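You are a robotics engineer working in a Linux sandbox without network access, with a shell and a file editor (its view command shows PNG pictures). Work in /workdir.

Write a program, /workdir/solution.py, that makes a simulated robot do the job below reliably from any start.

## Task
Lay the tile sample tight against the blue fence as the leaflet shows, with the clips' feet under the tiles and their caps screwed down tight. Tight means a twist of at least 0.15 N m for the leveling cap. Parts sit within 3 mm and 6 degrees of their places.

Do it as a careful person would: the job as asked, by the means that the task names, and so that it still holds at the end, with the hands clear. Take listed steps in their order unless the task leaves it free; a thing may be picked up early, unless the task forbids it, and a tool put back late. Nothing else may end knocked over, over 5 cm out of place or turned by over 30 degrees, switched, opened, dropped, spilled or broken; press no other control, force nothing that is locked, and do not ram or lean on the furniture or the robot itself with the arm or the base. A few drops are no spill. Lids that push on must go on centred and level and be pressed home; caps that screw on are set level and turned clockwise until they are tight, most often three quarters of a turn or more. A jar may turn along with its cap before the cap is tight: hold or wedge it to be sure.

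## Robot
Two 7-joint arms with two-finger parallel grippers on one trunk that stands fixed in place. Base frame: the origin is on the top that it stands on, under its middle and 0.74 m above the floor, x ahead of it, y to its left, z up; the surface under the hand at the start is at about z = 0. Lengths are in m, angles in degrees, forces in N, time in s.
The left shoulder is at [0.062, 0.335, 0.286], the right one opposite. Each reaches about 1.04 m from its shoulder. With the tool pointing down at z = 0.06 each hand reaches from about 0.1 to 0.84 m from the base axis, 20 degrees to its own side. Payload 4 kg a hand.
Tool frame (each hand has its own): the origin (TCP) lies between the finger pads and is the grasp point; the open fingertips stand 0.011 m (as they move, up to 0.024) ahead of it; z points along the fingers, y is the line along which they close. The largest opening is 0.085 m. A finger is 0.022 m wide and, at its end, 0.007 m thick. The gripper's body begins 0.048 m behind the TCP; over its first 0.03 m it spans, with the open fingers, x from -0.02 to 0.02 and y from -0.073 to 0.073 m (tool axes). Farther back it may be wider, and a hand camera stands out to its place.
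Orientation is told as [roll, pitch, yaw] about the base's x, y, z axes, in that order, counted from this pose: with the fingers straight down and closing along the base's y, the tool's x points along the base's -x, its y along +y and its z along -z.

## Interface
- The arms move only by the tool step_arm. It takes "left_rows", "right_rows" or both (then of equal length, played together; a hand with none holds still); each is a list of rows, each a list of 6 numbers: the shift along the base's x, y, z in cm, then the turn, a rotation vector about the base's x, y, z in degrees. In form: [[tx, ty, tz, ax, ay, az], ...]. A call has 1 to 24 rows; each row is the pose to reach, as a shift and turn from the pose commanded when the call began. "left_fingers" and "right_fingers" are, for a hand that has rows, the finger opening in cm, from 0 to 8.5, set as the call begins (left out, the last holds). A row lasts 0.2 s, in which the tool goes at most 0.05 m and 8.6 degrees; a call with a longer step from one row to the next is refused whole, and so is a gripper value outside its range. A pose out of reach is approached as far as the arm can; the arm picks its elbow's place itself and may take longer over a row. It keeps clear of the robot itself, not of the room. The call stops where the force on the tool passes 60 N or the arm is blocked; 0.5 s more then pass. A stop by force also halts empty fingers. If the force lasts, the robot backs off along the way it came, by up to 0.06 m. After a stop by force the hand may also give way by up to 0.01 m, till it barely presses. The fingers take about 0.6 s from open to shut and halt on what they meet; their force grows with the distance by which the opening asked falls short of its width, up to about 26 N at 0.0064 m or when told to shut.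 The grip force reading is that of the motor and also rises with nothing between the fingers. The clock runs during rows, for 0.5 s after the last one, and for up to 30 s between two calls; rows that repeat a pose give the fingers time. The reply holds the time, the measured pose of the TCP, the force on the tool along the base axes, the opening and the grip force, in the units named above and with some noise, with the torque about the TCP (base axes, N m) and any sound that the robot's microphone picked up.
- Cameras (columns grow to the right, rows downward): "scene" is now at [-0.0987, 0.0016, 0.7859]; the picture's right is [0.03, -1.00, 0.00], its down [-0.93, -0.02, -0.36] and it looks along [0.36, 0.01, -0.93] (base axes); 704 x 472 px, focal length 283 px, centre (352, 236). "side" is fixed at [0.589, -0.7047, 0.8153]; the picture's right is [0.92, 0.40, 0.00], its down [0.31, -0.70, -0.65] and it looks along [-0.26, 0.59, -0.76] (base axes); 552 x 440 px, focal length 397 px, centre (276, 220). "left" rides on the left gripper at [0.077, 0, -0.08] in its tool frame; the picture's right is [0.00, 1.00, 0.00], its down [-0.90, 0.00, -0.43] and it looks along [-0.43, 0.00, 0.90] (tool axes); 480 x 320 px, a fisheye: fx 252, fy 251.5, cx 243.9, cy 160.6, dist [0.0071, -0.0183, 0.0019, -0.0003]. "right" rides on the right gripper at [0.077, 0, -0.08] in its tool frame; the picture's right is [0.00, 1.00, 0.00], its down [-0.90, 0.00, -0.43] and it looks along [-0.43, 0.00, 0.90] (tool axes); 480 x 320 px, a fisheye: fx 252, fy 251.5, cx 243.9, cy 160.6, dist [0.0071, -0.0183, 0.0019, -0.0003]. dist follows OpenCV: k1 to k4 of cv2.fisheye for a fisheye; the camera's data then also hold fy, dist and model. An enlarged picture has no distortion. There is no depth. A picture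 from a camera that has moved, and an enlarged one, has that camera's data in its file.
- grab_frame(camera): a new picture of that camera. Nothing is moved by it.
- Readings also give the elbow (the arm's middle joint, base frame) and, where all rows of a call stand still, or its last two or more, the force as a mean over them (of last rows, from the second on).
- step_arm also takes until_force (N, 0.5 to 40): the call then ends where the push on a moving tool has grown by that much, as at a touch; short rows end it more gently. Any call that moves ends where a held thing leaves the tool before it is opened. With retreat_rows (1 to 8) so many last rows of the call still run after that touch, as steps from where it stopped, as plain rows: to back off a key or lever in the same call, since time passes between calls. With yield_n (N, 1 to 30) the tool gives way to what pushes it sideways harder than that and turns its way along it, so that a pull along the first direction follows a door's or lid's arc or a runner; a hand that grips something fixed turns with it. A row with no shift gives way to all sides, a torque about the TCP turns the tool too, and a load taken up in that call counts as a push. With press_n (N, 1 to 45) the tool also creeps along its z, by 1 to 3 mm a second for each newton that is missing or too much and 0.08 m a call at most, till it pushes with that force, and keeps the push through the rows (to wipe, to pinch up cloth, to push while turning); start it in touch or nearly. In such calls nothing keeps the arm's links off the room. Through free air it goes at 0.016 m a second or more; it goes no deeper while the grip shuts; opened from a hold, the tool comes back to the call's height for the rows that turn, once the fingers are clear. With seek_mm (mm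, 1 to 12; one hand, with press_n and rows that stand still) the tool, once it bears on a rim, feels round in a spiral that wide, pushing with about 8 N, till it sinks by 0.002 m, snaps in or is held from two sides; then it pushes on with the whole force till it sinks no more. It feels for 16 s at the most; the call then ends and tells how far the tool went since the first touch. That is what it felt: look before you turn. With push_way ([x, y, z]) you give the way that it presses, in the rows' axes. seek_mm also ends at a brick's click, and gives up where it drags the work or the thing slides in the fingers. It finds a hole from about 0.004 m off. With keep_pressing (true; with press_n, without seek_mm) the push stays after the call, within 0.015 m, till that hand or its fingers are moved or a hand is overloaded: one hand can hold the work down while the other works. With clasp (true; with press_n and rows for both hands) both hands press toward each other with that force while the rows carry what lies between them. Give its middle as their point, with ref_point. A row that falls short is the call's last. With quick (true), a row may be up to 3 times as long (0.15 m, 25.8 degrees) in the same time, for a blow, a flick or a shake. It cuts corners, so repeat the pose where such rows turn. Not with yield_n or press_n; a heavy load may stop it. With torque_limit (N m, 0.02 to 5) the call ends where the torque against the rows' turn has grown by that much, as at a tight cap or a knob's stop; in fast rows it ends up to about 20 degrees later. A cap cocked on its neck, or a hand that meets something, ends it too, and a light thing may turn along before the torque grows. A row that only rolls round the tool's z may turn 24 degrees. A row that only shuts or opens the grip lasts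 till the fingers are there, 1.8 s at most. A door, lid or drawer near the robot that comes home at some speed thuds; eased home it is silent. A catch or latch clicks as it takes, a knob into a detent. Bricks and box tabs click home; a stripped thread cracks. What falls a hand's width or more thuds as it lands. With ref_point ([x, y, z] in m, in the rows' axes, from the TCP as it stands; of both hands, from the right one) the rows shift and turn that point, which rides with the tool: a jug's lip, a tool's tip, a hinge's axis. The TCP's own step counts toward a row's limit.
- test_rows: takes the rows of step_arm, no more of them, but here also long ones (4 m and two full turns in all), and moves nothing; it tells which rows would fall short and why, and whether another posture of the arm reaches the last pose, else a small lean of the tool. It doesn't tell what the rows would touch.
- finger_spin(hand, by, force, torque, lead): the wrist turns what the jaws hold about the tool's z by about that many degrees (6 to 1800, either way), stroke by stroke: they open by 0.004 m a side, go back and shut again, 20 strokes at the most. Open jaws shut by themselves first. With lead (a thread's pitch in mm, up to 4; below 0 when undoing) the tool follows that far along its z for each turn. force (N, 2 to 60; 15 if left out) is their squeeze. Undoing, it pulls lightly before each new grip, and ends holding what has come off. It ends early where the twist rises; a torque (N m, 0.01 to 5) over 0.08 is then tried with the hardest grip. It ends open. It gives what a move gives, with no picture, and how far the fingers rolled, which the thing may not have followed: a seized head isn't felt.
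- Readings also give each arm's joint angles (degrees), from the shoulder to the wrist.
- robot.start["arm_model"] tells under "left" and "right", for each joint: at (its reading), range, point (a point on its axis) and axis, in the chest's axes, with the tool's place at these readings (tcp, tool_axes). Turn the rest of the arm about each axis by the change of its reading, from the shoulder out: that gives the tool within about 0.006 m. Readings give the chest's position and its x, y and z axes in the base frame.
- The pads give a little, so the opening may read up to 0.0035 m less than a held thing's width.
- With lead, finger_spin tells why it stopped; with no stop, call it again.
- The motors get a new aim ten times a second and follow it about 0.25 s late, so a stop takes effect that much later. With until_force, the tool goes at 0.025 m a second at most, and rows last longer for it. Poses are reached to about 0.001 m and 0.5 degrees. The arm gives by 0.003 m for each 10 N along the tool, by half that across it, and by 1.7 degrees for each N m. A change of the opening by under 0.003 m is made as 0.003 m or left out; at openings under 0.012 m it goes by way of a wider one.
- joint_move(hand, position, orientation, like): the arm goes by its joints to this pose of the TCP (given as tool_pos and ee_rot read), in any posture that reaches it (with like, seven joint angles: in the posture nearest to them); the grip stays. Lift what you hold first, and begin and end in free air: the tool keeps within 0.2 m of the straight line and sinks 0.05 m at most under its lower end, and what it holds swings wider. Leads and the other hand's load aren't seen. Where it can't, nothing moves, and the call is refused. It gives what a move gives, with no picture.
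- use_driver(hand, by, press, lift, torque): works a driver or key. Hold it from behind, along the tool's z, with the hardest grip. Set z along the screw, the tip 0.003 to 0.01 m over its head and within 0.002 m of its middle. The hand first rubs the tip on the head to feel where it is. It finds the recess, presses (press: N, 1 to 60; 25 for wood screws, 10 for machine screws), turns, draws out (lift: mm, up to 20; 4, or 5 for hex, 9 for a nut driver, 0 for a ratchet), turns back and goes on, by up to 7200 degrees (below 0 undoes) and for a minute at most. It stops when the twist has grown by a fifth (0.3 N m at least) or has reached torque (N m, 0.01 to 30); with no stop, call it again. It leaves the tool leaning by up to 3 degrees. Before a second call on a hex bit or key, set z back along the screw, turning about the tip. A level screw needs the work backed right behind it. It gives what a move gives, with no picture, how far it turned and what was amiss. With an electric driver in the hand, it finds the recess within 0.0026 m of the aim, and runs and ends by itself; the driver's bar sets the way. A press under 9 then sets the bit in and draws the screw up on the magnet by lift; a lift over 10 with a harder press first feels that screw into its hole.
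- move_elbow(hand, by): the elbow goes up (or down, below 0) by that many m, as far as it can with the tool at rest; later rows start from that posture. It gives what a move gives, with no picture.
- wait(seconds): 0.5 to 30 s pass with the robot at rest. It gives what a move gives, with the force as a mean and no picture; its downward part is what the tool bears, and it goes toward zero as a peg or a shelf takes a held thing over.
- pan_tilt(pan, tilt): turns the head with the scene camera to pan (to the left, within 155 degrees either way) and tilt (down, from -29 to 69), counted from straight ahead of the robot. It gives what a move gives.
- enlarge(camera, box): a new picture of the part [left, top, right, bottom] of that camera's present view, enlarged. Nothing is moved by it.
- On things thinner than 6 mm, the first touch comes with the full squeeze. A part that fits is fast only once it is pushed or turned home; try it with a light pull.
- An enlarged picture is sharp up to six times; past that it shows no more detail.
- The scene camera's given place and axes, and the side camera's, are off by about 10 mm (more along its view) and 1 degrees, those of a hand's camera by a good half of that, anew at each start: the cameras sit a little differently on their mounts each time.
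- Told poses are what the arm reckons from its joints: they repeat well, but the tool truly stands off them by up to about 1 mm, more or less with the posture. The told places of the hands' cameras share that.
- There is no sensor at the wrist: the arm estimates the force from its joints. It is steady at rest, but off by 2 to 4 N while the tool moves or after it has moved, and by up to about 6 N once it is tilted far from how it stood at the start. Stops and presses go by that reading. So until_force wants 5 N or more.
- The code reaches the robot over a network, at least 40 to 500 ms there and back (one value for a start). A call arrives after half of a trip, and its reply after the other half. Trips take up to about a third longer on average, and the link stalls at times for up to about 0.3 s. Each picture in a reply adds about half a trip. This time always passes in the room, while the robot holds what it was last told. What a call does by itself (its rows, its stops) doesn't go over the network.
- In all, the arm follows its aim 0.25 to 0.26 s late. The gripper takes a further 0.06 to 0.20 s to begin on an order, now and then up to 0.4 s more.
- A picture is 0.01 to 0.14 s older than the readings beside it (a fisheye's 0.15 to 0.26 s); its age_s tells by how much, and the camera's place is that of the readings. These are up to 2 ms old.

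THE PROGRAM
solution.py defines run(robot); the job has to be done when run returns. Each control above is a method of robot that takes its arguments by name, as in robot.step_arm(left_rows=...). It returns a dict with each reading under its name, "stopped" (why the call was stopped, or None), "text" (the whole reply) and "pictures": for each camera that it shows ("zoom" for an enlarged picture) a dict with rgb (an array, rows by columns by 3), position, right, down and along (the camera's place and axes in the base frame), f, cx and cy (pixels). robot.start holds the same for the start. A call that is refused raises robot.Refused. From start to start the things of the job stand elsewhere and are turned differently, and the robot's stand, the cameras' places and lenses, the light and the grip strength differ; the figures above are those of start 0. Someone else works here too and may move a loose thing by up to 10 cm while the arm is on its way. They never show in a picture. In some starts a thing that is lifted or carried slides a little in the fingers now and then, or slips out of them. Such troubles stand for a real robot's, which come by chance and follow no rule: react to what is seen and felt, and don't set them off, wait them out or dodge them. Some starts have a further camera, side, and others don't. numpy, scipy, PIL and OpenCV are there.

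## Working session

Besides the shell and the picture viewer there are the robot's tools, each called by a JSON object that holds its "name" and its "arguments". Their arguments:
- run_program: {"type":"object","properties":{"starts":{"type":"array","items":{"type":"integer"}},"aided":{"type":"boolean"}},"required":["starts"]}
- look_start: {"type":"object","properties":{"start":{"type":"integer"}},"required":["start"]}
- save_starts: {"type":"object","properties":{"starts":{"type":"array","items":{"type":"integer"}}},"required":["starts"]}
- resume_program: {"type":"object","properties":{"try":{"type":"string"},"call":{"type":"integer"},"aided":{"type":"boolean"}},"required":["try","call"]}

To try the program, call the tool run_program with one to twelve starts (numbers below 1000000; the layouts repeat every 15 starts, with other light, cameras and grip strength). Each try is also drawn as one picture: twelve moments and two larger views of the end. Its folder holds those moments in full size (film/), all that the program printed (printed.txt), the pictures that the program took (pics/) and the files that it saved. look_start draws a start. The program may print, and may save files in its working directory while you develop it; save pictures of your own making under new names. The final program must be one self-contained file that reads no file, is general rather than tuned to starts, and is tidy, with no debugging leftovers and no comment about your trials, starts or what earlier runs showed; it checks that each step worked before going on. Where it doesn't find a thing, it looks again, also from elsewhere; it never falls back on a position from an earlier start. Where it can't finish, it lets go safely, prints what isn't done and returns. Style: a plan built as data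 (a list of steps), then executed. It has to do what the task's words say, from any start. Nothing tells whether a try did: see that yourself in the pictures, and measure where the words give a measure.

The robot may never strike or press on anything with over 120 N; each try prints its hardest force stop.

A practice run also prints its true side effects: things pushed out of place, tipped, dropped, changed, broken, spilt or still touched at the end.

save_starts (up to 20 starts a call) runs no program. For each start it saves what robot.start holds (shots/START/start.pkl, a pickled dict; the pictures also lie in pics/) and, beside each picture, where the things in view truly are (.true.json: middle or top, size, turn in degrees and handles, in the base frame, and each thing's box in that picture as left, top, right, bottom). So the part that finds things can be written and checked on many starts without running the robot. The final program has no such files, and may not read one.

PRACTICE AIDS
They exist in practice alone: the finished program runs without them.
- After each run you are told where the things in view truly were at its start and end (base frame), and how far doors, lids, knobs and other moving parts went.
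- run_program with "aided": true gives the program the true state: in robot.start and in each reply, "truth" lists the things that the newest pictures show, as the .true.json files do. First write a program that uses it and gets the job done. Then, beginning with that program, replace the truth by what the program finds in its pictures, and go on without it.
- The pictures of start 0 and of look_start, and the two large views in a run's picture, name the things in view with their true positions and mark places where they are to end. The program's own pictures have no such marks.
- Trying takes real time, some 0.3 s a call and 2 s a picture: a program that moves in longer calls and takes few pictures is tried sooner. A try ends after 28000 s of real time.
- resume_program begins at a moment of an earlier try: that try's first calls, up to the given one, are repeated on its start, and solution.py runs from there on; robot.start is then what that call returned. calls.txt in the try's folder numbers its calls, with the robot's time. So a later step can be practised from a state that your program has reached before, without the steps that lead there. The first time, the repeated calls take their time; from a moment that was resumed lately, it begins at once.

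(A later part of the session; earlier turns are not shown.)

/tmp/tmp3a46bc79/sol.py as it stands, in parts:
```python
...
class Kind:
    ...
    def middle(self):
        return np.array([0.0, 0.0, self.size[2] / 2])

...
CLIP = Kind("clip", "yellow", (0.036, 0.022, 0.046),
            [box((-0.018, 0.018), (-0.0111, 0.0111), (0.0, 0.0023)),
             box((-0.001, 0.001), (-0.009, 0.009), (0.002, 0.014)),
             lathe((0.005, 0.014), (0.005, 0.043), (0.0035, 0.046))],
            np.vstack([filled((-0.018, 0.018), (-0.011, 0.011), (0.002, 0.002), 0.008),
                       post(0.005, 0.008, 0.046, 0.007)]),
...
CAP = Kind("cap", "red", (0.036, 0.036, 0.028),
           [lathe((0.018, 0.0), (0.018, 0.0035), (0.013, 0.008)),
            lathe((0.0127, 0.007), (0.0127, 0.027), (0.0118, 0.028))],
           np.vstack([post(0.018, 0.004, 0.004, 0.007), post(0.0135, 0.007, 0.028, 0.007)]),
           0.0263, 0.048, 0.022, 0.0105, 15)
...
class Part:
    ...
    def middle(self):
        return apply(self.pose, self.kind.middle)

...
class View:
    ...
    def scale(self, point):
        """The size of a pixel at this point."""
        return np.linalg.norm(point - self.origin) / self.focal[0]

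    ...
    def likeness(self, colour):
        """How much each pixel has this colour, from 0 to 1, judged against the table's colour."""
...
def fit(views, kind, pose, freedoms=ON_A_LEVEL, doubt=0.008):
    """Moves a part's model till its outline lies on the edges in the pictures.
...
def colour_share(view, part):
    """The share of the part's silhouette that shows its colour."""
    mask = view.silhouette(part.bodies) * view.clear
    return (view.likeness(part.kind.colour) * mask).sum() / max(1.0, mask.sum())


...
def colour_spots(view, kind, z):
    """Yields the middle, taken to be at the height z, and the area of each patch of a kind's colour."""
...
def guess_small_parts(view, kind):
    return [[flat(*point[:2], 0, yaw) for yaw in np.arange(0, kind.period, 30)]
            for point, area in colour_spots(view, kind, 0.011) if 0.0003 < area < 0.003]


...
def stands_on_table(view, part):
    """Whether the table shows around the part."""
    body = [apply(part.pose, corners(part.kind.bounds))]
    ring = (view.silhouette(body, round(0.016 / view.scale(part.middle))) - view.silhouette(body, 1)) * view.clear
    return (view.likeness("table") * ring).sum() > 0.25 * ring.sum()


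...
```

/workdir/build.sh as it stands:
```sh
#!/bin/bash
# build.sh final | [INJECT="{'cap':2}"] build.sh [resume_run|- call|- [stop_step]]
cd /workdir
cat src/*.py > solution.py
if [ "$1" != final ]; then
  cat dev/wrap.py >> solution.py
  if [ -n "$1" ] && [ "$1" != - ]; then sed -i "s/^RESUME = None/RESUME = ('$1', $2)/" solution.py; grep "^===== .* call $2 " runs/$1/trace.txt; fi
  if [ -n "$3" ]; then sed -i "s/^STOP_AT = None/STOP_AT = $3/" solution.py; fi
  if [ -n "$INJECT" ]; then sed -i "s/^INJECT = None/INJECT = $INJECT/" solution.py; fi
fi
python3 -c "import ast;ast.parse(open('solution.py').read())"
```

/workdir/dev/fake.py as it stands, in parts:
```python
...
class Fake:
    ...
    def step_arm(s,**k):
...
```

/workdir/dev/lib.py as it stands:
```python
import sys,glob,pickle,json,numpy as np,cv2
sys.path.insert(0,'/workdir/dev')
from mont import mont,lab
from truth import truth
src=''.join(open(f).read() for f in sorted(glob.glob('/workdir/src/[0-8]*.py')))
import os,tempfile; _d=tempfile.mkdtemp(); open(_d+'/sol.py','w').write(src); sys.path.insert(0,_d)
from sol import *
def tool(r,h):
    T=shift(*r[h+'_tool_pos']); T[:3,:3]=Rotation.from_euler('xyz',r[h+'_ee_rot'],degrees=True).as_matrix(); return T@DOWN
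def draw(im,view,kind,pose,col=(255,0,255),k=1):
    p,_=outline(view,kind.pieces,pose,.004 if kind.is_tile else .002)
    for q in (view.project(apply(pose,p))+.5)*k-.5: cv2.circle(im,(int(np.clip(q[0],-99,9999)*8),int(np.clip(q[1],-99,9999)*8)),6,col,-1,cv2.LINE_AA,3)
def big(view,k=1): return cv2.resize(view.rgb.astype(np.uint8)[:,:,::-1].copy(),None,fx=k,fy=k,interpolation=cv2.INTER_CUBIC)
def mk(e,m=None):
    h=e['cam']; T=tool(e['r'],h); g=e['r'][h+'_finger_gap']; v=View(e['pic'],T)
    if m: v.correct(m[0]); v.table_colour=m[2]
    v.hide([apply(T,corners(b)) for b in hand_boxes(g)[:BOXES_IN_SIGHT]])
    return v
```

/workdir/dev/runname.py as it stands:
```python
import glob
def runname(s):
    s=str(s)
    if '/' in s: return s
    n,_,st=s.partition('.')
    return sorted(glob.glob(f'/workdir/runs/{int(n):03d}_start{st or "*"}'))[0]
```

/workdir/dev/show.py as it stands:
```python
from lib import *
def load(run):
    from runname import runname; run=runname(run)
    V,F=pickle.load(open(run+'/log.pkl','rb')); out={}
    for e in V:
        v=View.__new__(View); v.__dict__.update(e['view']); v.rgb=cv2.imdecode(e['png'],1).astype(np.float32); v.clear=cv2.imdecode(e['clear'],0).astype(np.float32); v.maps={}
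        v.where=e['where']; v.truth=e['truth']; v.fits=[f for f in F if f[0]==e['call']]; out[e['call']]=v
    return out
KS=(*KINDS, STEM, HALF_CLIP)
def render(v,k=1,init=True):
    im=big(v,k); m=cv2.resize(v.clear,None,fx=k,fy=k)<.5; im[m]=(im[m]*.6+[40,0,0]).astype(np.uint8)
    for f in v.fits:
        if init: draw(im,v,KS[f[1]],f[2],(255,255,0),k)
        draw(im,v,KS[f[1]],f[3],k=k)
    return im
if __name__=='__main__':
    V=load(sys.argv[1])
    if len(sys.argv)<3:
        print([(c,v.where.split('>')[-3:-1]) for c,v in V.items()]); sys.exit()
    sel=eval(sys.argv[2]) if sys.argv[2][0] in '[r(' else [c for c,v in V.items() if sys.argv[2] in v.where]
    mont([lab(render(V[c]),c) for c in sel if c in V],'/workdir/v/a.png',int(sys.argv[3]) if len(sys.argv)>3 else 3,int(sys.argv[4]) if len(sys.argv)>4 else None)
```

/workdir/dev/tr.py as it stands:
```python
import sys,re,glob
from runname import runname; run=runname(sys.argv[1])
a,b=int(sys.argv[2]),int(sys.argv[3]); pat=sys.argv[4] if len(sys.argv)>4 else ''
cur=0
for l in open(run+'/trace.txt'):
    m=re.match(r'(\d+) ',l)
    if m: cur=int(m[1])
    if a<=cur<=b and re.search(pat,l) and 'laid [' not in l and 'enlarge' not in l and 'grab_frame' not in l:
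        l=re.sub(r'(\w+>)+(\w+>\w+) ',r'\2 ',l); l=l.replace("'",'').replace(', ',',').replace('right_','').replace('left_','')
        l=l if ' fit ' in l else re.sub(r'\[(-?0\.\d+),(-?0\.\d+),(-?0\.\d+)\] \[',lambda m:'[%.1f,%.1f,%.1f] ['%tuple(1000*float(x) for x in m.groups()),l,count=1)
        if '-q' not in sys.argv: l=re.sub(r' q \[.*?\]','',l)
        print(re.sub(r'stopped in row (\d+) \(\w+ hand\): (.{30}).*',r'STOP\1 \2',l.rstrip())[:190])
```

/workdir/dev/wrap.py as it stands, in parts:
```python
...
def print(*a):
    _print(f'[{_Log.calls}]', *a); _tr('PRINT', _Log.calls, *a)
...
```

View /workdir/v/a.png

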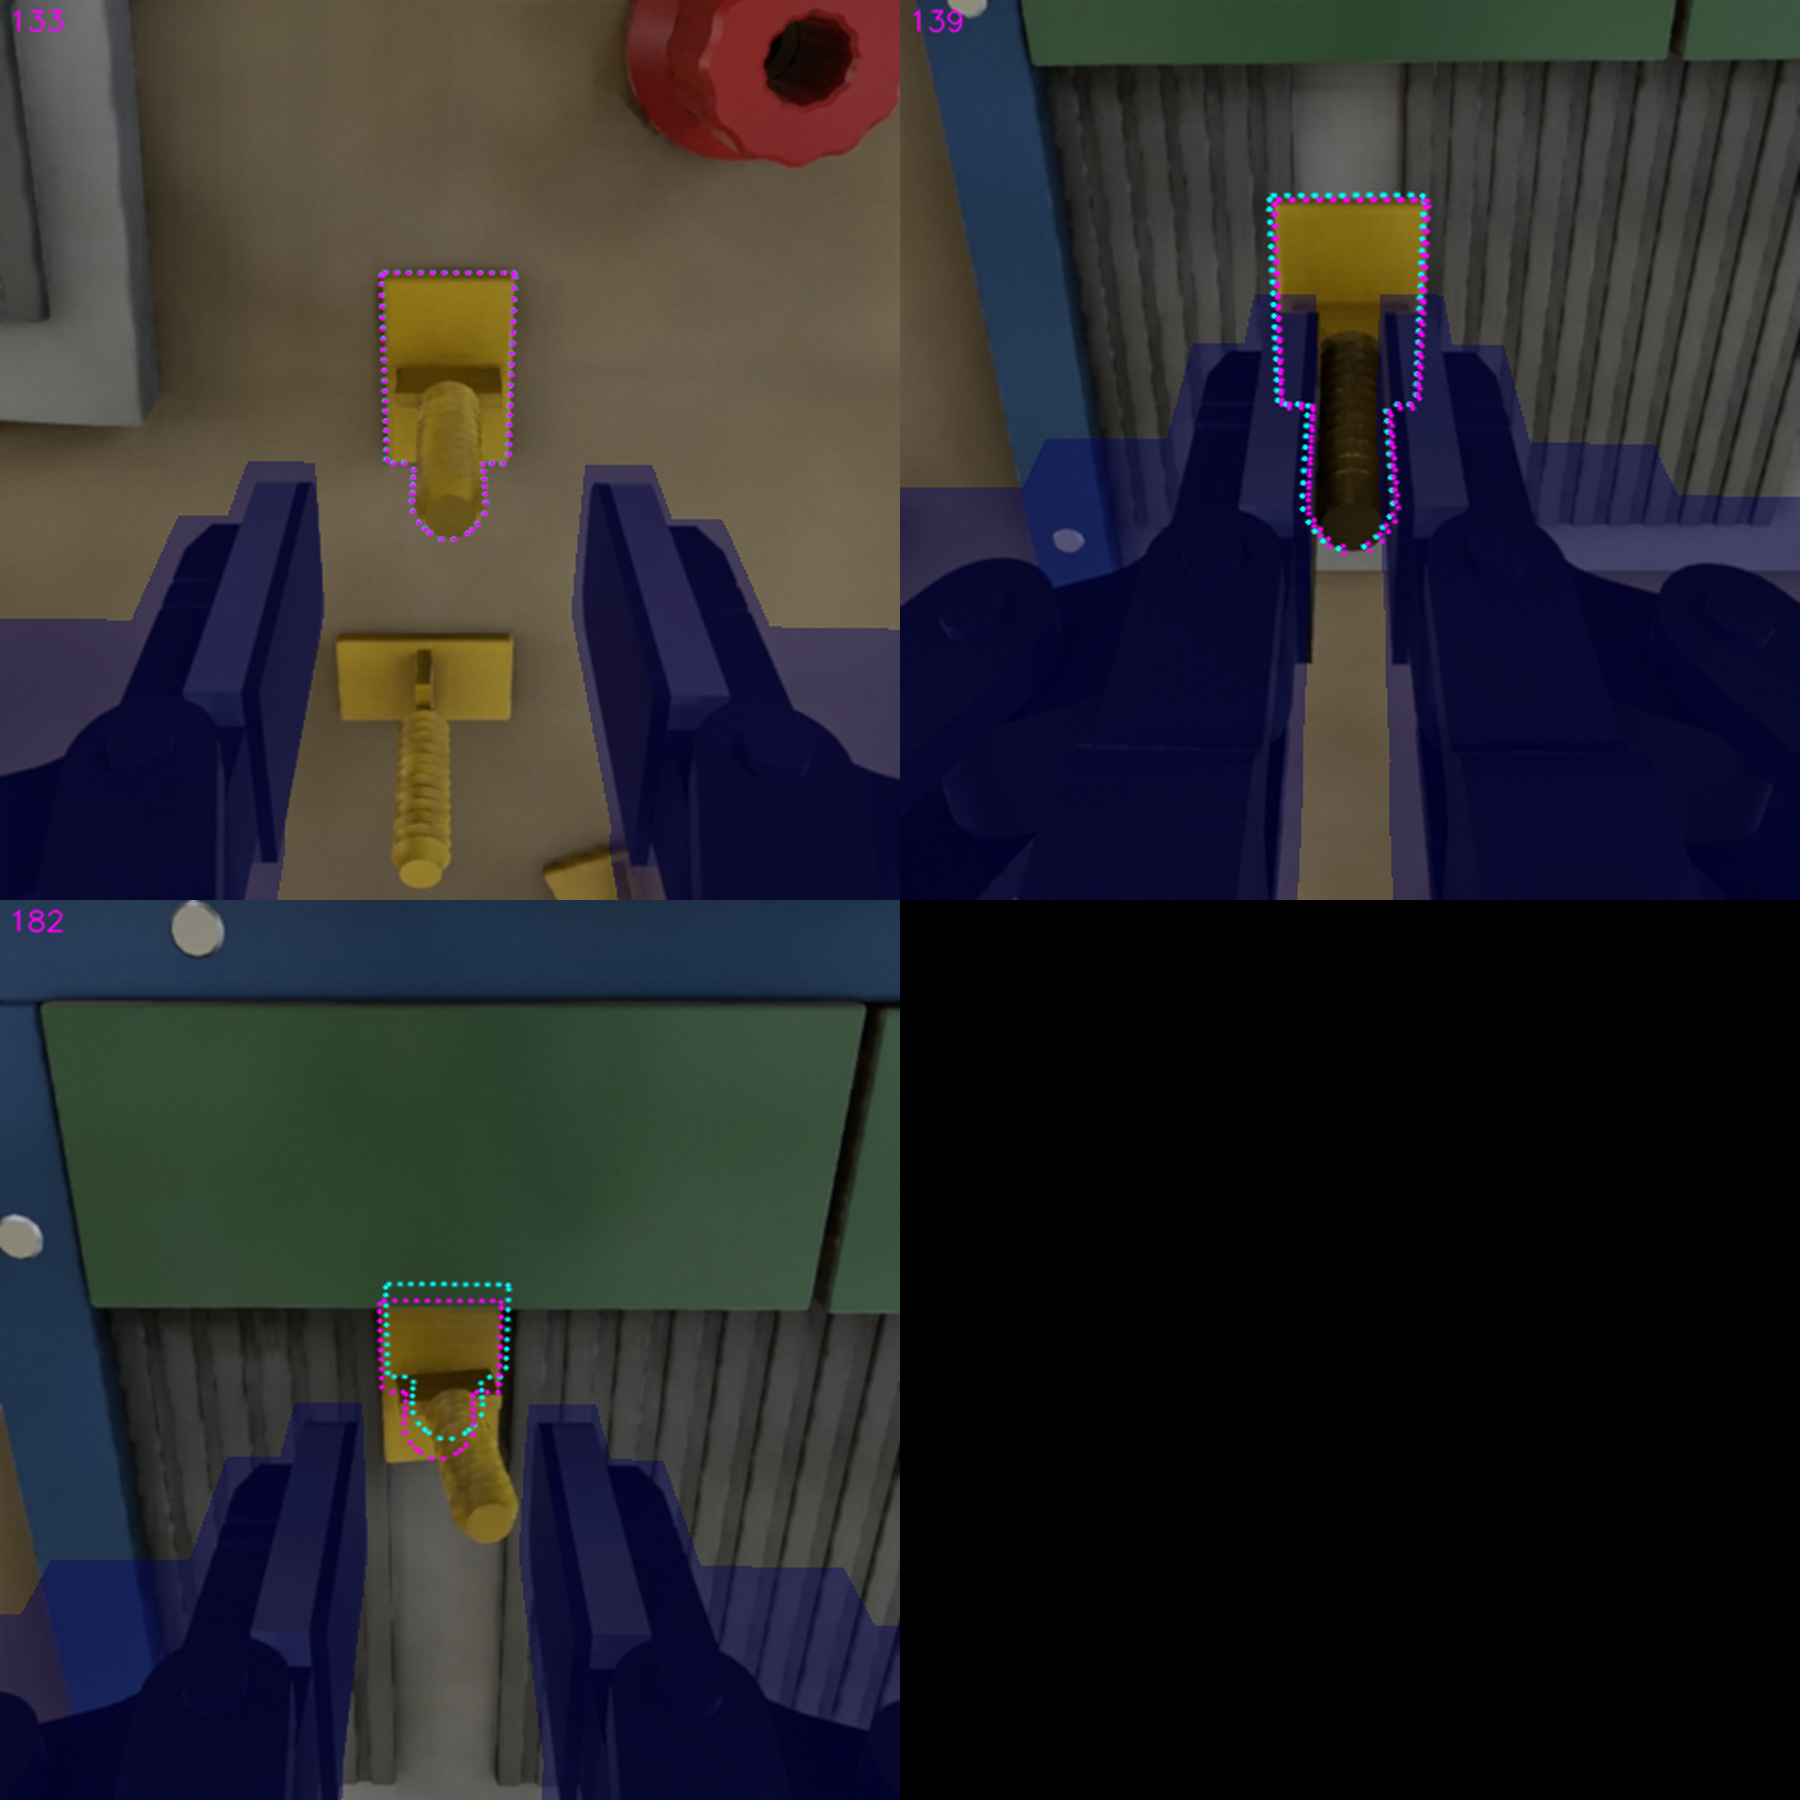

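```bash
cd /workdir; cat > solution.py <<'E'
def run(robot):
    def say(r): print(r['text'][:900].replace('\n',' | ')); print([ (t['name'],t['centre'],t['yaw'],t['tilt']) for t in r.get('truth',[]) if 'clip' in t['name']])
    print(robot.start['left_tool_pos'])
    r=robot.step_arm(left_rows=[[0]*6]*2,press_n=8,seek_mm=3,push_way=[0,0,-1]); say(r)
    r=robot.step_arm(left_rows=[[0,0,0.1,0,0,0]]*2); say(r)
    r=robot.step_arm(left_rows=[[0,0,0.0,0,0,0]]*2,left_fingers=2.07); say(r)
    r=robot.grab_frame(camera='left'); say(r)
E
sed -n '140,146p' runs/040_start39/calls.txt | cut -c1-200
```

```text
140 222.6 s step_arm
141 224.3 s step_arm
142 225.1 s step_arm
143 226.2 s step_arm
144 227.0 s step_arm
145 227.9 s step_arm
146 229.1 s step_arm
```

{"name": "resume_program", "arguments": {"try": "040_start39", "call": 151, "aided": true}}

```text
start 39: the program ran to its end; ended at 247 s after 4 calls; force stops 0; side effects: lev clip0 is still touched; picture: runs/041_start39/film.png
truly, at the start (base frame, m): short green floor tile middle [0.213, 0.308, 0.005], turned 60.0 degrees; short green floor tile middle [0.127, 0.454, 0.005], turned 161.0 degrees; short green floor tile middle [0.314, 0.296, 0.005], turned -89.0 degrees; short green floor tile middle [0.266, 0.484, 0.005], turned -74.0 degrees; long cream floor tile middle [0.45, 0.415, 0.005], turned -63.0 degrees; leveling clip middle [0.196, -0.152, 0.023], turned 94.0 degrees; leveling clip middle [0.065, -0.204, 0.023], turned 27.0 degrees; leveling clip middle [0.125, -0.152, 0.023], turned -176.0 degrees; leveling clip middle [0.16, -0.331, 0.023], turned 44.0 degrees; leveling cap middle [0.363, -0.208, 0.014], turned -60.0 degrees; leveling cap middle [0.254, -0.193, 0.014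], turned 168.0 degrees; leveling cap middle [0.375, -0.332, 0.014], turned 30.0 degrees; leveling cap middle [0.433, -0.425, 0.014], turned -166.0 degrees; tile leaflet middle [0.57, -0.031, 0.133], turned -77.0 degrees
truly, at the end (base frame, m): short green floor tile middle [0.213, 0.308, 0.005], turned 60.0 degrees; short green floor tile middle [0.127, 0.454, 0.005], turned 161.0 degrees; short green floor tile middle [0.363, -0.012, 0.02], turned 90.0 degrees; short green floor tile middle [0.362, 0.113, 0.02], turned 90.0 degrees; long cream floor tile middle [0.45, 0.415, 0.005], turned -63.0 degrees; leveling clip middle [0.309, 0.112, 0.037], turned 97.0 degrees; leveling clip middle [0.065, -0.204, 0.023], turned 27.0 degrees; leveling clip middle [0.125, -0.152, 0.023], turned -176.0 degrees; leveling clip middle [0.16, -0.331, 0.023], turned 44.0 degrees; leveling cap middle [0.363, -0.208, 0.014], turned -60.0 degrees; leveling cap middle [0.254, -0.193, 0.014], turned 168.0 degrees; leveling cap middle [0.375, -0.332, 0.014], turned 30.0 degrees; leveling cap middle [0.433, -0.425, 0.014], turned -166.0 degrees; tile leaflet middle [0.57, -0.031, 0.133], turned -77.0 degrees
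lip', [0.065, -0.204, 0.023], 27.0, 0), ('leveling clip', [0.125, -0.152, 0.023], -176.0, 0), ('leveling clip', [0.16, -0.331, 0.023], 44.0, 0)]
time_s: 245.3 | left_tool_pos: [0.3096, 0.1091, 0.056] | left_ee_rot: [0.5, 0.4, 178.0] | left_force: [2.0, -2.0, 4.7] | left_torque: [0.2, 0.21, 0.12] | left_finger_gap: 0.0096 | left_finger_force: 36.2 | left_joint angles: [40.1, 29.1, -1.4, 127.4, 1.4, 22.9, -40.6] | left_elbow: [0.2198, 0.2021, 0.6539] | right_tool_pos: [0.3961, -0.6135, 0.3399] | right_ee_rot: [-0.1, 0.0, 50.0] | right_force: [-0.3, -1.0, 0.3] | right_torque: [0.12, -0.03, 0.02] | right_finger_gap: 0.0704 | right_finger_force: 0.0 | right_joint angles: [-3.9, 22.7, 55.4, 80.6, -18.6, 86.2, -71.6] | right_elbow: [0.2259, -0.349, 0.672] | left joints allow a turn about the tool's z of: [290.0, -210.0] | chest position: [0.0001, -0.0, 0.2858] | chest axes: [[1.0, 0.0, 0.0001], [0.0, 1.0, 0.0], [-0.0001, 0.0, 1.0]] | head pan, tilt: [0.0, 68.0]
[('leveling clip', [0.309, 0.109, 0.039], 97.0, 1), ('leveling clip', [0.065, -0.204, 0.023], 27.0, 0), ('leveling clip', [0.125, -0.152, 0.023], -176.0, 0), ('leveling clip', [0.16, -0.331, 0.023], 44.0, 0)]
time_s: 246.9 | left_tool_pos: [0.3093, 0.1092, 0.0559] | left_ee_rot: [0.5, 0.4, 178.0] | left_force: [0.4, -0.9, -0.7] | left_mean force: [0.34, -0.91, -0.7] | left_torque: [0.27, 0.21, 0.12] | left_finger_gap: 0.0211 | left_finger_force: 0.1 | left_joint angles: [40.2, 29.1, -1.3, 127.4, 1.4, 22.9, -40.6] | left_elbow: [0.2198, 0.2021, 0.6539] | right_tool_pos: [0.3962, -0.6134, 0.3399] | right_ee_rot: [-0.1, 0.0, 50.0] | right_force: [-0.3, -0.8, 0.2] | right_mean force: [-0.25, -0.94, 0.32] | right_torque: [0.1, -0.03, 0.01] | right_finger_gap: 0.0704 | right_finger_force: 0.0 | right_joint angles: [-3.9, 22.7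, 55.4, 80.6, -18.6, 86.2, -71.6] | right_elbow: [0.2259, -0.349, 0.672] | left joints allow a turn about the tool's z of: [290.0, -210.0] | chest position: [0.0001, -0.0, 0.2858] | chest axes: [[1.0, 0.0, 0.0], [0.0, 1.0, 0.0], [0.0, 0.0, 1.0]] | head pan, tilt: [0.0, 68.0]
[('leveling clip', [0.309, 0.112, 0.037], 97.0, 9), ('leveling clip', [0.065, -0.204, 0.023], 27.0, 0), ('leveling clip', [0.125, -0.152, 0.023], -176.0, 0), ('leveling clip', [0.16, -0.331, 0.023], 44.0, 0)]
taken
[('leveling clip', [0.309, 0.112, 0.037], 97.0, 9), ('leveling clip', [0.065, -0.204, 0.023], 27.0, 0), ('leveling clip', [0.125, -0.152, 0.023], -176.0, 0), ('leveling clip', [0.16, -0.331, 0.023], 44.0, 0)]
```

```bash
cd /workdir; head -c 2500 runs/041_start39/printed.txt
```

```text
[0.3138, 0.115, 0.0567]
time_s: 244.4 | left_tool_pos: [0.3103, 0.1086, 0.0561] | left_ee_rot: [0.7, 0.5, 178.1] | left_force: [2.6, -3.1, 7.3] | left_mean force: [0.41, -0.87, 7.87] | left_torque: [0.12, 0.21, 0.11] | left_finger_gap: 0.0096 | left_finger_force: 36.0 | left_joint angles: [39.9, 29.1, -1.5, 127.4, 1.3, 22.8, -40.5] | left_elbow: [0.22, 0.203, 0.6541] | right_tool_pos: [0.3961, -0.6135, 0.3399] | right_ee_rot: [-0.1, 0.0, 50.0] | right_force: [-0.2, -0.7, 0.5] | right_mean force: [-0.25, -0.96, 0.32] | right_torque: [0.08, -0.01, 0.02] | right_finger_gap: 0.0704 | right_finger_force: 0.2 | right_joint angles: [-3.9, 22.7, 55.4, 80.6, -18.6, 86.2, -71.6] | right_elbow: [0.2259, -0.35, 0.672] | left joints allow a turn about the tool's z of: [290.0, -210.0] | the left tool went since the first touch: [-0.0034, -0.0063, -0.0006] | chest position: [0.0001, -0.0, 0.2858] | chest axes: [[1.0, 0.0, 0.0001], [0.0, 1.0, 0.0], [-0.0001, 0.0, 1.0]] | 
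[('leveling clip', [0.31, 0.108, 0.039], 97.0, 1), ('leveling clip', [0.065, -0.204, 0.023], 27.0, 0), ('leveling clip', [0.125, -0.152, 0.023], -176.0, 0), ('leveling clip', [0.16, -0.331, 0.023], 44.0, 0)]
time_s: 245.3 | left_tool_pos: [0.3096, 0.1091, 0.056] | left_ee_rot: [0.5, 0.4, 178.0] | left_force: [2.0, -2.0, 4.7] | left_torque: [0.2, 0.21, 0.12] | left_finger_gap: 0.0096 | left_finger_force: 36.2 | left_joint angles: [40.1, 29.1, -1.4, 127.4, 1.4, 22.9, -40.6] | left_elbow: [0.2198, 0.2021, 0.6539] | right_tool_pos: [0.3961, -0.6135, 0.3399] | right_ee_rot: [-0.1, 0.0, 50.0] | right_force: [-0.3, -1.0, 0.3] | right_torque: [0.12, -0.03, 0.02] | right_finger_gap: 0.0704 | right_finger_force: 0.0 | right_joint angles: [-3.9, 22.7, 55.4, 80.6, -18.6, 86.2, -71.6] | right_elbow: [0.2259, -0.349, 0.672] | left joints allow a turn about the tool's z of: [290.0, -210.0] | chest position: [0.0001, -0.0, 0.2858] | chest axes: [[1.0, 0.0, 0.0001], [0.0, 1.0, 0.0], [-0.0001, 0.0, 1.0]] | head pan, tilt: [0.0, 68.0]
[('leveling clip', [0.309, 0.109, 0.039], 97.0, 1), ('leveling clip', [0.065, -0.204, 0.023], 27.0, 0), ('leveling clip', [0.125, -0.152, 0.023], -176.0, 0), ('leveling clip', [0.16, -0.331, 0.023], 44.0, 0)]
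time_s: 246.9 | left_tool_pos: [0.3093, 0.1092, 0.0559] | left_ee_rot: [0.5, 0.4, 178.0] | left_force: [0.4, -0.9, -0.7] | left_mean force: [0.34, -0.91, -0.7] | left_torque: [0.27, 0.21, 0.12] | left_finger_gap: 0.0211 | left_finger_force: 0.1 | left_joint angles: [40.2, 29.1, -1.3, 127
```

```bash
cd /workdir; python3 dev/tr.py 40.37 302 345 | cut -c1-170; echo; python3 dev/tr.py 40.48 158 232 | cut -c1-150 | grep -v "lower>bear"
```

```text
    fit clip agree 0.91 sight 1.00 moved [0.0,0.2,0.0] [0.0,0.0,-0.2] err [0.0,1.3,0.0] yaw -0.1 tilt 0.0/0
===== step 8 lay green tile 1 of the last row call 302 t 488 real 474
304 493s L travel>follow 16 {fingers: 6.8} [188.9,588.1,102.5] [0.1,-12.1,-150.8] F [0.1,-3.2,-1.2] Tz -0.12 g 0.068
TAKE 305 left (gr,[0.173,0.579,0.005]) lean 12 slant 12 width 0.0496 opening 0.068 direct True
306 496s L take>follow 6 {fingers: 6.8} [176.7,581.5,34.3] [0.0,-12.1,-150.8] F [-2.1,-1.6,-1.3] Tz 0.17 g 0.068
    fit green tile agree 0.96 sight 1.00 moved [0.1,0.1,0.0] [0.0,0.0,0.1] err [-0.9,-1.5,0.0] yaw 0.2 tilt 0.0/0
308 498s L lower>bear 3 {until_force: 6.0} [175.2,581.0,24.5] [0.0,-12.1,-150.8] F [-0.4,-3.2,-3.4] Tz -0.01 g 0.068
309 500s L take>fingers 1 {fingers: 0} [175.1,581.0,24.4] [0.1,-12.1,-150.8] F [2.2,-2.3,1.9] Tz 0.01 g 0.0496
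310 502s L glide>follow 5  [188.1,588.0,96.4] [0.1,-12.1,-150.8] F [1.4,-2.1,-2.3] Tz -0.16 g 0.0496
312 507s L travel>follow 19  [221.3,206.2,96.2] [0.1,-12.2,89.9] F [1.9,-1.6,-3.1] Tz 0.14 g 0.0496
    fit green tile agree 0.81 sight 0.75 moved [-0.3,-0.1,-0.1] [0.0,-0.0,-0.0] err [-1.0,1.7,-0.3] yaw -0.1 tilt 0.1/0
    fit green tile agree 0.85 sight 0.78 moved [-0.1,0.5,-1.1] [0.5,-0.0,-0.0] err [-0.8,2.3,-1.3] yaw -0.1 tilt 0.6/0
314 509s L glide>follow 4  [221.9,206.7,53.7] [0.0,-12.2,90.0] F [1.1,-1.6,-3.4] Tz 0.07 g 0.0496
315 511s L lower>bear 5 {until_force: 6.0} [222.6,206.3,44.1] [0.0,-12.1,90.0] F [2.1,-3.0,-3.1] Tz 0.22 g 0.0496 STOP5 the force on the tool changed 
316 512s L lower>bear 1  [222.8,206.3,44.8] [0.0,-12.1,90.0] F [0.3,-4.7,-1.3] Tz 0.06 g 0.0496
317 513s L lower>bear 3 {until_force: 6.0} [222.9,206.0,44.2] [0.0,-12.1,90.0] F [0.7,-2.9,-2.8] Tz 0.09 g 0.0496 STOP2 the force on the tool changed 
PRINT 317 Setback in "lay green tile 1 of the last row": the green tile came to rest on something.
===== recover call 317 t 513 real 498
318 514s L glide>follow 4  [222.0,207.0,96.7] [0.0,-12.1,90.0] F [-0.2,-1.5,-2.2] Tz 0.0 g 0.0496
320 517s L travel>follow 5  [120.2,117.6,96.4] [0.2,-11.9,90.0] F [1.2,-3.5,-3.1] Tz 0.09 g 0.0496
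    fit green tile agree 0.00 sight 0.77 moved [-1.2,-0.1,-0.1] [0.0,0.0,-0.0] err [-1.4,0.8,4.8] yaw -0.0 tilt 0.2/0
    fit green tile agree 1.00 sight 0.78 moved [0.1,0.7,-5.7] [0.6,0.0,-0.0] err [0.0,1.7,-0.8] yaw -0.0 tilt 0.4/0
322 519s L glide>follow 4  [120.0,118.0,55.4] [-0.2,-11.6,90.2] F [1.7,-2.2,-1.3] Tz 0.13 g 0.0496
323 520s L glide>follow 2  [120.0,116.4,55.1] [0.3,-11.5,90.1] F [0.5,-3.1,-3.6] Tz 0.03 g 0.0496
324 523s L lower>bear 8 {until_force: 6.0} [120.5,117.1,28.5] [0.2,-11.6,90.1] F [-1.2,-0.4,-0.3] Tz 0.09 g 0.0496 STOP8 the force on the tool changed 
325 524s L release>fingers 1 {fingers: 6.76} [120.5,117.0,28.5] [0.2,-11.6,90.1] F [-1.4,-0.8,-2.6] Tz 0.05 g 0.068
326 526s L glide>follow 5  [119.9,116.6,91.3] [0.2,-11.6,90.1] F [0.3,-2.5,-1.4] Tz -0.16 g 0.068
===== step 8 lay green tile 1 of the last row call 326 t 526 real 514
328 527s L travel>follow 2 {fingers: 6.8} [120.5,101.0,102.8] [0.1,-12.0,90.0] F [1.2,-3.3,-1.5] Tz -0.05 g 0.068
TAKE 329 left (gr,[0.121,0.119,0.005]) lean 12 slant 12 width 0.0496 opening 0.068 direct True
330 531s L take>follow 6 {fingers: 6.8} [120.6,114.3,34.6] [0.1,-12.0,90.0] F [0.0,-2.8,-1.8] Tz 0.04 g 0.068
    fit green tile agree 1.00 sight 1.00 moved [-0.1,-0.1,0.0] [0.0,0.0,-0.1] err [0.4,1.0,0.0] yaw -0.0 tilt 0.0/0
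332 533s L lower>bear 3 {until_force: 6.0} [120.4,116.5,23.9] [0.1,-12.0,90.1] F [2.3,-2.5,-1.3] Tz 0.16 g 0.068
333 534s L take>fingers 1 {fingers: 0} [120.3,116.8,24.0] [-0.1,-12.0,90.2] F [-0.5,-1.4,-1.7] Tz 0.03 g 0.0496
334 536s L glide>follow 5  [120.1,101.6,96.4] [-0.1,-12.0,90.1] F [1.6,1.1,-4.6] Tz 0.04 g 0.0496
336 538s L travel>follow 5  [221.5,207.0,95.7] [-0.3,-11.8,90.5] F [1.4,-3.0,-3.1] Tz 0.09 g 0.0496
    fit green tile agree 0.77 sight 0.75 moved [-0.1,0.1,-0.1] [-0.0,-0.0,-0.0] err [-0.5,1.3,-0.4] yaw 0.2 tilt 0.3/1
    fit green tile agree 0.85 sight 0.77 moved [0.1,0.8,-1.0] [0.6,0.0,0.0] err [-0.4,2.0,-1.3] yaw 0.2 tilt 0.5/1
338 540s L glide>follow 4  [221.5,206.7,53.0] [-0.3,-11.8,90.5] F [0.9,-3.1,-4.4] Tz 0.06 g 0.0496
339 542s L lower>bear 5 {until_force: 6.0} [222.0,206.0,39.0] [-0.3,-11.8,90.6] F [-2.4,-3.0,1.7] Tz 0.29 g 0.0496 STOP5 the force on the tool changed 
340 543s L lower>bear 1  [221.6,206.3,39.8] [-0.4,-11.8,90.6] F [1.8,-3.2,-3.3] Tz 0.1 g 0.0496
341 544s L lower>bear 2 {until_force: 6.0} [222.0,206.1,39.4] [-0.3,-11.8,90.5] F [1.2,-2.4,-2.3] Tz 0.05 g 0.0496 STOP2 the force on the tool changed 
342 546s L release>fingers 1 {fingers: 5.66} [222.1,206.2,39.3] [-0.3,-11.8,90.5] F [0.8,-1.5,-2.7] Tz -0.03 g 0.0572
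343 547s L glide>follow 4  [220.9,206.2,93.0] [-0.3,-11.8,90.5] F [-0.2,-3.6,-1.9] Tz 0.05 g 0.0572
345 553s L park>follow 24  [419.0,456.9,279.2] [-2.6,0.4,-104.3] F [0.8,-4.0,-1.9] Tz -0.11 g 0.0572

    fit green tile agree 0.93 sight 1.00 moved [-0.7,0.4,0.0] [0.0,0.0,0.2] err [0.8,1.1,0.5] yaw 0.4 tilt 0.0/0
===== step 3 slide clip 1 under the first row call 158 t 259 real 246
160 264s R park>follow 20  [396.7,-612.8,339.8] [-0.2,0.0,50.2] F [0.1,1.7,1.0] Tz 0.11 g 0.0703
161 pan_tilt search>overview {pan: 0,tilt: 68}
165 276s R travel>follow 13 {fingers: 7.0} [280.0,-218.5,190.5] [-0.1,0.0,120.0] F [-1.1,0.4,1.6] Tz 0.08 g 0.0703
168 281s R travel>follow 13 {fingers: 7.0} [178.0,-527.1,189.9] [0.0,0.0,39.6] F [-1.3,1.0,0.2] Tz 0.1 g 0.0703
171 285s R travel>follow 7 {fingers: 7.0} [194.1,-456.7,165.0] [0.0,0.1,-0.1] F [0.1,0.4,1.6] Tz 0.02 g 0.0703
174 292s R travel>follow 24 {fingers: 7.0} [224.0,-499.1,126.9] [0.1,-0.3,164.9] F [0.0,2.1,2.2] Tz 0.13 g 0.0703
175 296s R travel>follow 12 {fingers: 7.0} [236.6,-520.1,109.8] [-0.1,0.1,-119.9] F [-1.6,1.7,1.5] Tz 0.08 g 0.0703
178 302s R travel>follow 24 {fingers: 7.0} [222.9,-529.2,110.1] [0.0,-0.1,74.3] F [-1.0,1.0,0.8] Tz 0.11 g 0.0703
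179 304s R travel>follow 6 {fingers: 7.0} [220.3,-531.8,109.8] [0.2,0.2,40.1] F [-1.1,1.6,0.7] Tz 0.08 g 0.0703
    fit clip agree 0.80 sight 1.00 moved [-0.1,0.1,0.0] [0.0,0.0,0.1] err [-0.1,-0.7,0.0] yaw -0.3 tilt 0.0/0
EXAMINED 180 clip [171.0,-457.0,20.0] [(cl,[0.173,-0.451,0.023])] [] truth ([0.173,-0.45,0.023],0)
182 309s R travel>follow 4 {fingers: 7.0} [123.6,-594.1,109.8] [0.0,-0.2,60.2] F [-2.0,0.6,1.4] Tz 0.07 g 0.0703
185 316s R travel>follow 24 {fingers: 7.0} [122.1,-606.2,109.9] [-0.1,-0.1,-140.2] F [-0.3,1.4,0.7] Tz 0.13 g 0.0703
188 322s R travel>follow 24 {fingers: 7.0} [108.6,-607.9,110.5] [-0.1,0.2,55.3] F [-1.2,0.9,1.9] Tz -0.02 g 0.0703
189 325s R travel>follow 12 {fingers: 7.0} [103.0,-609.8,110.4] [0.1,0.0,-19.9] F [-0.8,-0.1,1.8] Tz 0.24 g 0.0703
    fit clip agree 0.91 sight 1.00 moved [-0.1,0.0,0.0] [0.0,0.0,-0.0] err [-0.3,-0.5,0.0] yaw 0.7 tilt 0.0/0
EXAMINED 190 clip [113.0,-613.0,20.0] [(cl,[0.111,-0.615,0.023])] [] truth ([0.111,-0.615,0.023],0)
191 330s R route>mend_posture 0 {hand: right,by: 0.2} [102.5,-610.1,110.1] [0.1,-0.1,-19.8] F [-0.4,0.1,0.3] Tz 0.13 g 0.0703
193 332s R travel>follow 5 {fingers: 7.0} [209.6,-547.7,110.0] [-0.2,0.1,-0.4] F [-2.0,0.5,2.8] Tz -0.03 g 0.0703
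196 339s R travel>follow 24 {fingers: 7.0} [198.2,-552.5,110.1] [0.1,0.2,159.8] F [-0.6,1.5,1.2] Tz 0.03 g 0.0703
199 344s R travel>follow 16 {fingers: 7.0} [189.5,-537.1,109.8] [0.1,0.2,-100.1] F [-2.4,0.7,0.9] Tz 0.07 g 0.0703
    fit clip agree 0.90 sight 1.00 moved [0.1,0.0,0.0] [0.0,0.0,0.3] err [1.1,-0.5,-0.0] yaw 0.3 tilt 0.0/0
EXAMINED 200 clip [188.0,-549.0,20.0] [(cl,[0.192,-0.545,0.023])] [] truth ([0.191,-0.545,0.023],0)
202 352s R travel>follow 23 {fingers: 3.4} [110.7,-615.8,106.4] [-0.2,-0.1,108.8] F [-1.1,0.7,1.7] Tz 0.13 g 0.0344
TAKE 203 right (cl,[0.111,-0.616,0.023]) lean 0 slant 0 width 0.0097 opening 0.034 direct True
204 355s R take>follow 4 {fingers: 3.4} [111.4,-616.0,75.5] [-0.2,-0.1,108.4] F [0.3,0.3,1.3] Tz 0.16 g 0.0344
    fit clip agree 0.99 sight 1.00 moved [-0.2,0.3,0.0] [0.0,0.0,0.1] err [0.2,-0.5,0.0] yaw 0.4 tilt 0.0/0
207 360s R take>fingers 1 {fingers: 0} [111.3,-615.7,41.3] [-0.2,-0.1,108.4] F [-1.5,1.2,1.7] Tz 0.12 g 0.0097
208 362s R glide>follow 5  [111.1,-615.8,114.0] [-0.2,-0.1,108.4] F [-0.2,1.0,1.0] Tz 0.1 g 0.0097
210 366s R travel>follow 14  [313.9,-185.9,112.8] [0.0,-0.1,-179.7] F [-0.6,1.0,2.8] Tz 0.06 g 0.0097
    fit clip agree 1.00 sight 0.39 moved [-0.4,0.2,-0.0] [-0.0,0.1,0.3] err [0.2,1.2,-0.5] yaw 0.6 tilt 0.2/0
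    fit clip agree 1.00 sight 0.40 moved [-1.8,0.3,-2.0] [0.0,-1.1,0.2] err [-1.1,1.4,-2.5] yaw 0.5 tilt 1.1/0
212 368s R glide>follow 4  [314.7,-186.5,69.6] [0.0,-0.1,-179.8] F [-1.9,0.5,2.8] Tz 0.16 g 0.0097
216 373s R stand_clip>bear 1  [314.9,-187.1,60.6] [-0.1,0.0,179.7] F [-1.3,0.8,0.4] Tz 0.05 g 0.0097
217 374s R glide>follow 2  [314.8,-188.2,60.4] [-0.3,0.0,180.0] F [-1.4,1.6,0.7] Tz 0.03 g 0.0097
221 379s R stand_clip>bear 2  [315.0,-187.9,60.4] [-0.3,0.0,-180.0] F [-1.5,1.1,1.1] Tz 0.13 g 0.0097
222 380s R glide>follow 2  [314.8,-185.9,60.4] [-0.3,0.0,-180.0] F [-1.8,0.1,2.2] Tz 0.1 g 0.0097
224 382s R stand_clip>bear 1  [314.4,-185.8,53.1] [-0.3,0.0,-180.0] F [-2.8,0.7,5.1] Tz 0.12 g 0.0097
225 383s R release>fingers 1 {fingers: 2.07} [314.4,-185.8,53.0] [-0.3,0.0,-180.0] F [-2.1,0.6,2.2] Tz 0.12 g 0.0204
226 384s R slide_clip>fingers 1 {fingers: 0} [314.5,-185.8,53.0] [-0.3,0.0,-180.0] F [-2.0,0.5,2.5] Tz 0.13 g 0.0097
227 387s R slide_clip>bear 8 {until_force: 15} [337.4,-186.0,53.0] [-0.3,-0.2,-180.0] F [-4.2,1.1,2.8] Tz 0.1 g 0.0097
228 388s R slide_clip>fingers 1 {fingers: 2.07} [337.6,-186.1,52.9] [-0.3,-0.2,-179.9] F [-1.8,1.2,2.5] Tz 0.13 g 0.0204
229 389s R glide>follow 4  [337.4,-186.0,95.6] [-0.3,-0.1,-180.0] F [-1.0,1.3,1.7] Tz 0.02 g 0.0204
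231 391s R travel>follow 2 {fingers: 2.07} [338.4,-185.8,95.6] [-0.3,-0.2,-180.0] F [-1.3,1.5,1.3] Tz 0.04 g 0.0204
    fit clip agree 1.00 sight 1.00 moved [-0.7,1.1,0.0] [0.0,0.0,-0.4] err [0.4,1.6,-0.0] yaw -0.2 tilt 0.0/0
===== step 4 slide clip 2 under the first row call 232 t 391 real 375
```

```bash
cd /workdir; ./build.sh final; python3 - <<'E'
import sys; sys.path.insert(0,'dev')
from show import *
V=load('40.48')
print([(c,v.where) for c,v in V.items() if 'overview' in v.where])
v=V[162]
print(v.table_colour)
for k in (CLIP,CAP):
    for p,a in colour_spots(v,k,0.011): print(k.name,p.round(3),round(a,5))
for g in guess_small_parts(v,CLIP):
    b=max((fit([v],CLIP,p) for p in g),key=lambda f:f.agreement); P=Part(CLIP,b.pose)
    print(P.middle.round(3),b.agreement,b.in_sight,colour_share(v,P),stands_on_table(v,P),v.scale(P.middle))
im=np.hstack([v.rgb[100:300,450:704],np.repeat(v.likeness('yellow')[100:300,450:704,None],3,2)*255]).astype(np.uint8)
cv2.imwrite('v/a.png',cv2.resize(im,None,fx=3,fy=3,interpolation=cv2.INTER_NEAREST)[...,::-1])
E
```

```text
[(10, 'survey>overview'), (11, 'survey>overview'), (64, 'survey>overview'), (65, 'survey>overview'), (162, 'set_clip>stand_clip>fetch>approach>search>overview'), (163, 'set_clip>stand_clip>fetch>approach>search>overview'), (341, 'set_clip>stand_clip>fetch>approach>search>overview'), (342, 'set_clip>stand_clip>fetch>approach>search>overview')]
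[112.79297   97.328125  71.728516]
clip [1.096 1.062 0.011] 6e-05
clip [ 1.09  -0.408  0.011] 0.01262
clip [1.083 1.051 0.011] 3e-05
clip [1.066 1.036 0.011] 5e-05
clip [ 0.742 -0.759  0.011] 3e-05
clip [ 0.725 -1.059  0.011] 6e-05
clip [ 0.711 -1.043  0.011] 4e-05
clip [0.175 0.085 0.011] 1e-05
clip [0.053 0.22  0.011] 2e-05
clip [0.035 0.203 0.011] 8e-05
clip [0.023 0.191 0.011] 1e-05
clip [0.01  0.122 0.011] 1e-05
clip [-0.004  0.137  0.011] 1e-05
cap [ 1.095 -0.414  0.011] 0.02467
cap [ 0.406 -0.704  0.011] 0.00203
cap [ 0.383 -0.563  0.011] 0.0017
cap [ 0.338 -0.469  0.011] 0.00168
cap [ 0.277 -0.49   0.011] 0.00166
```

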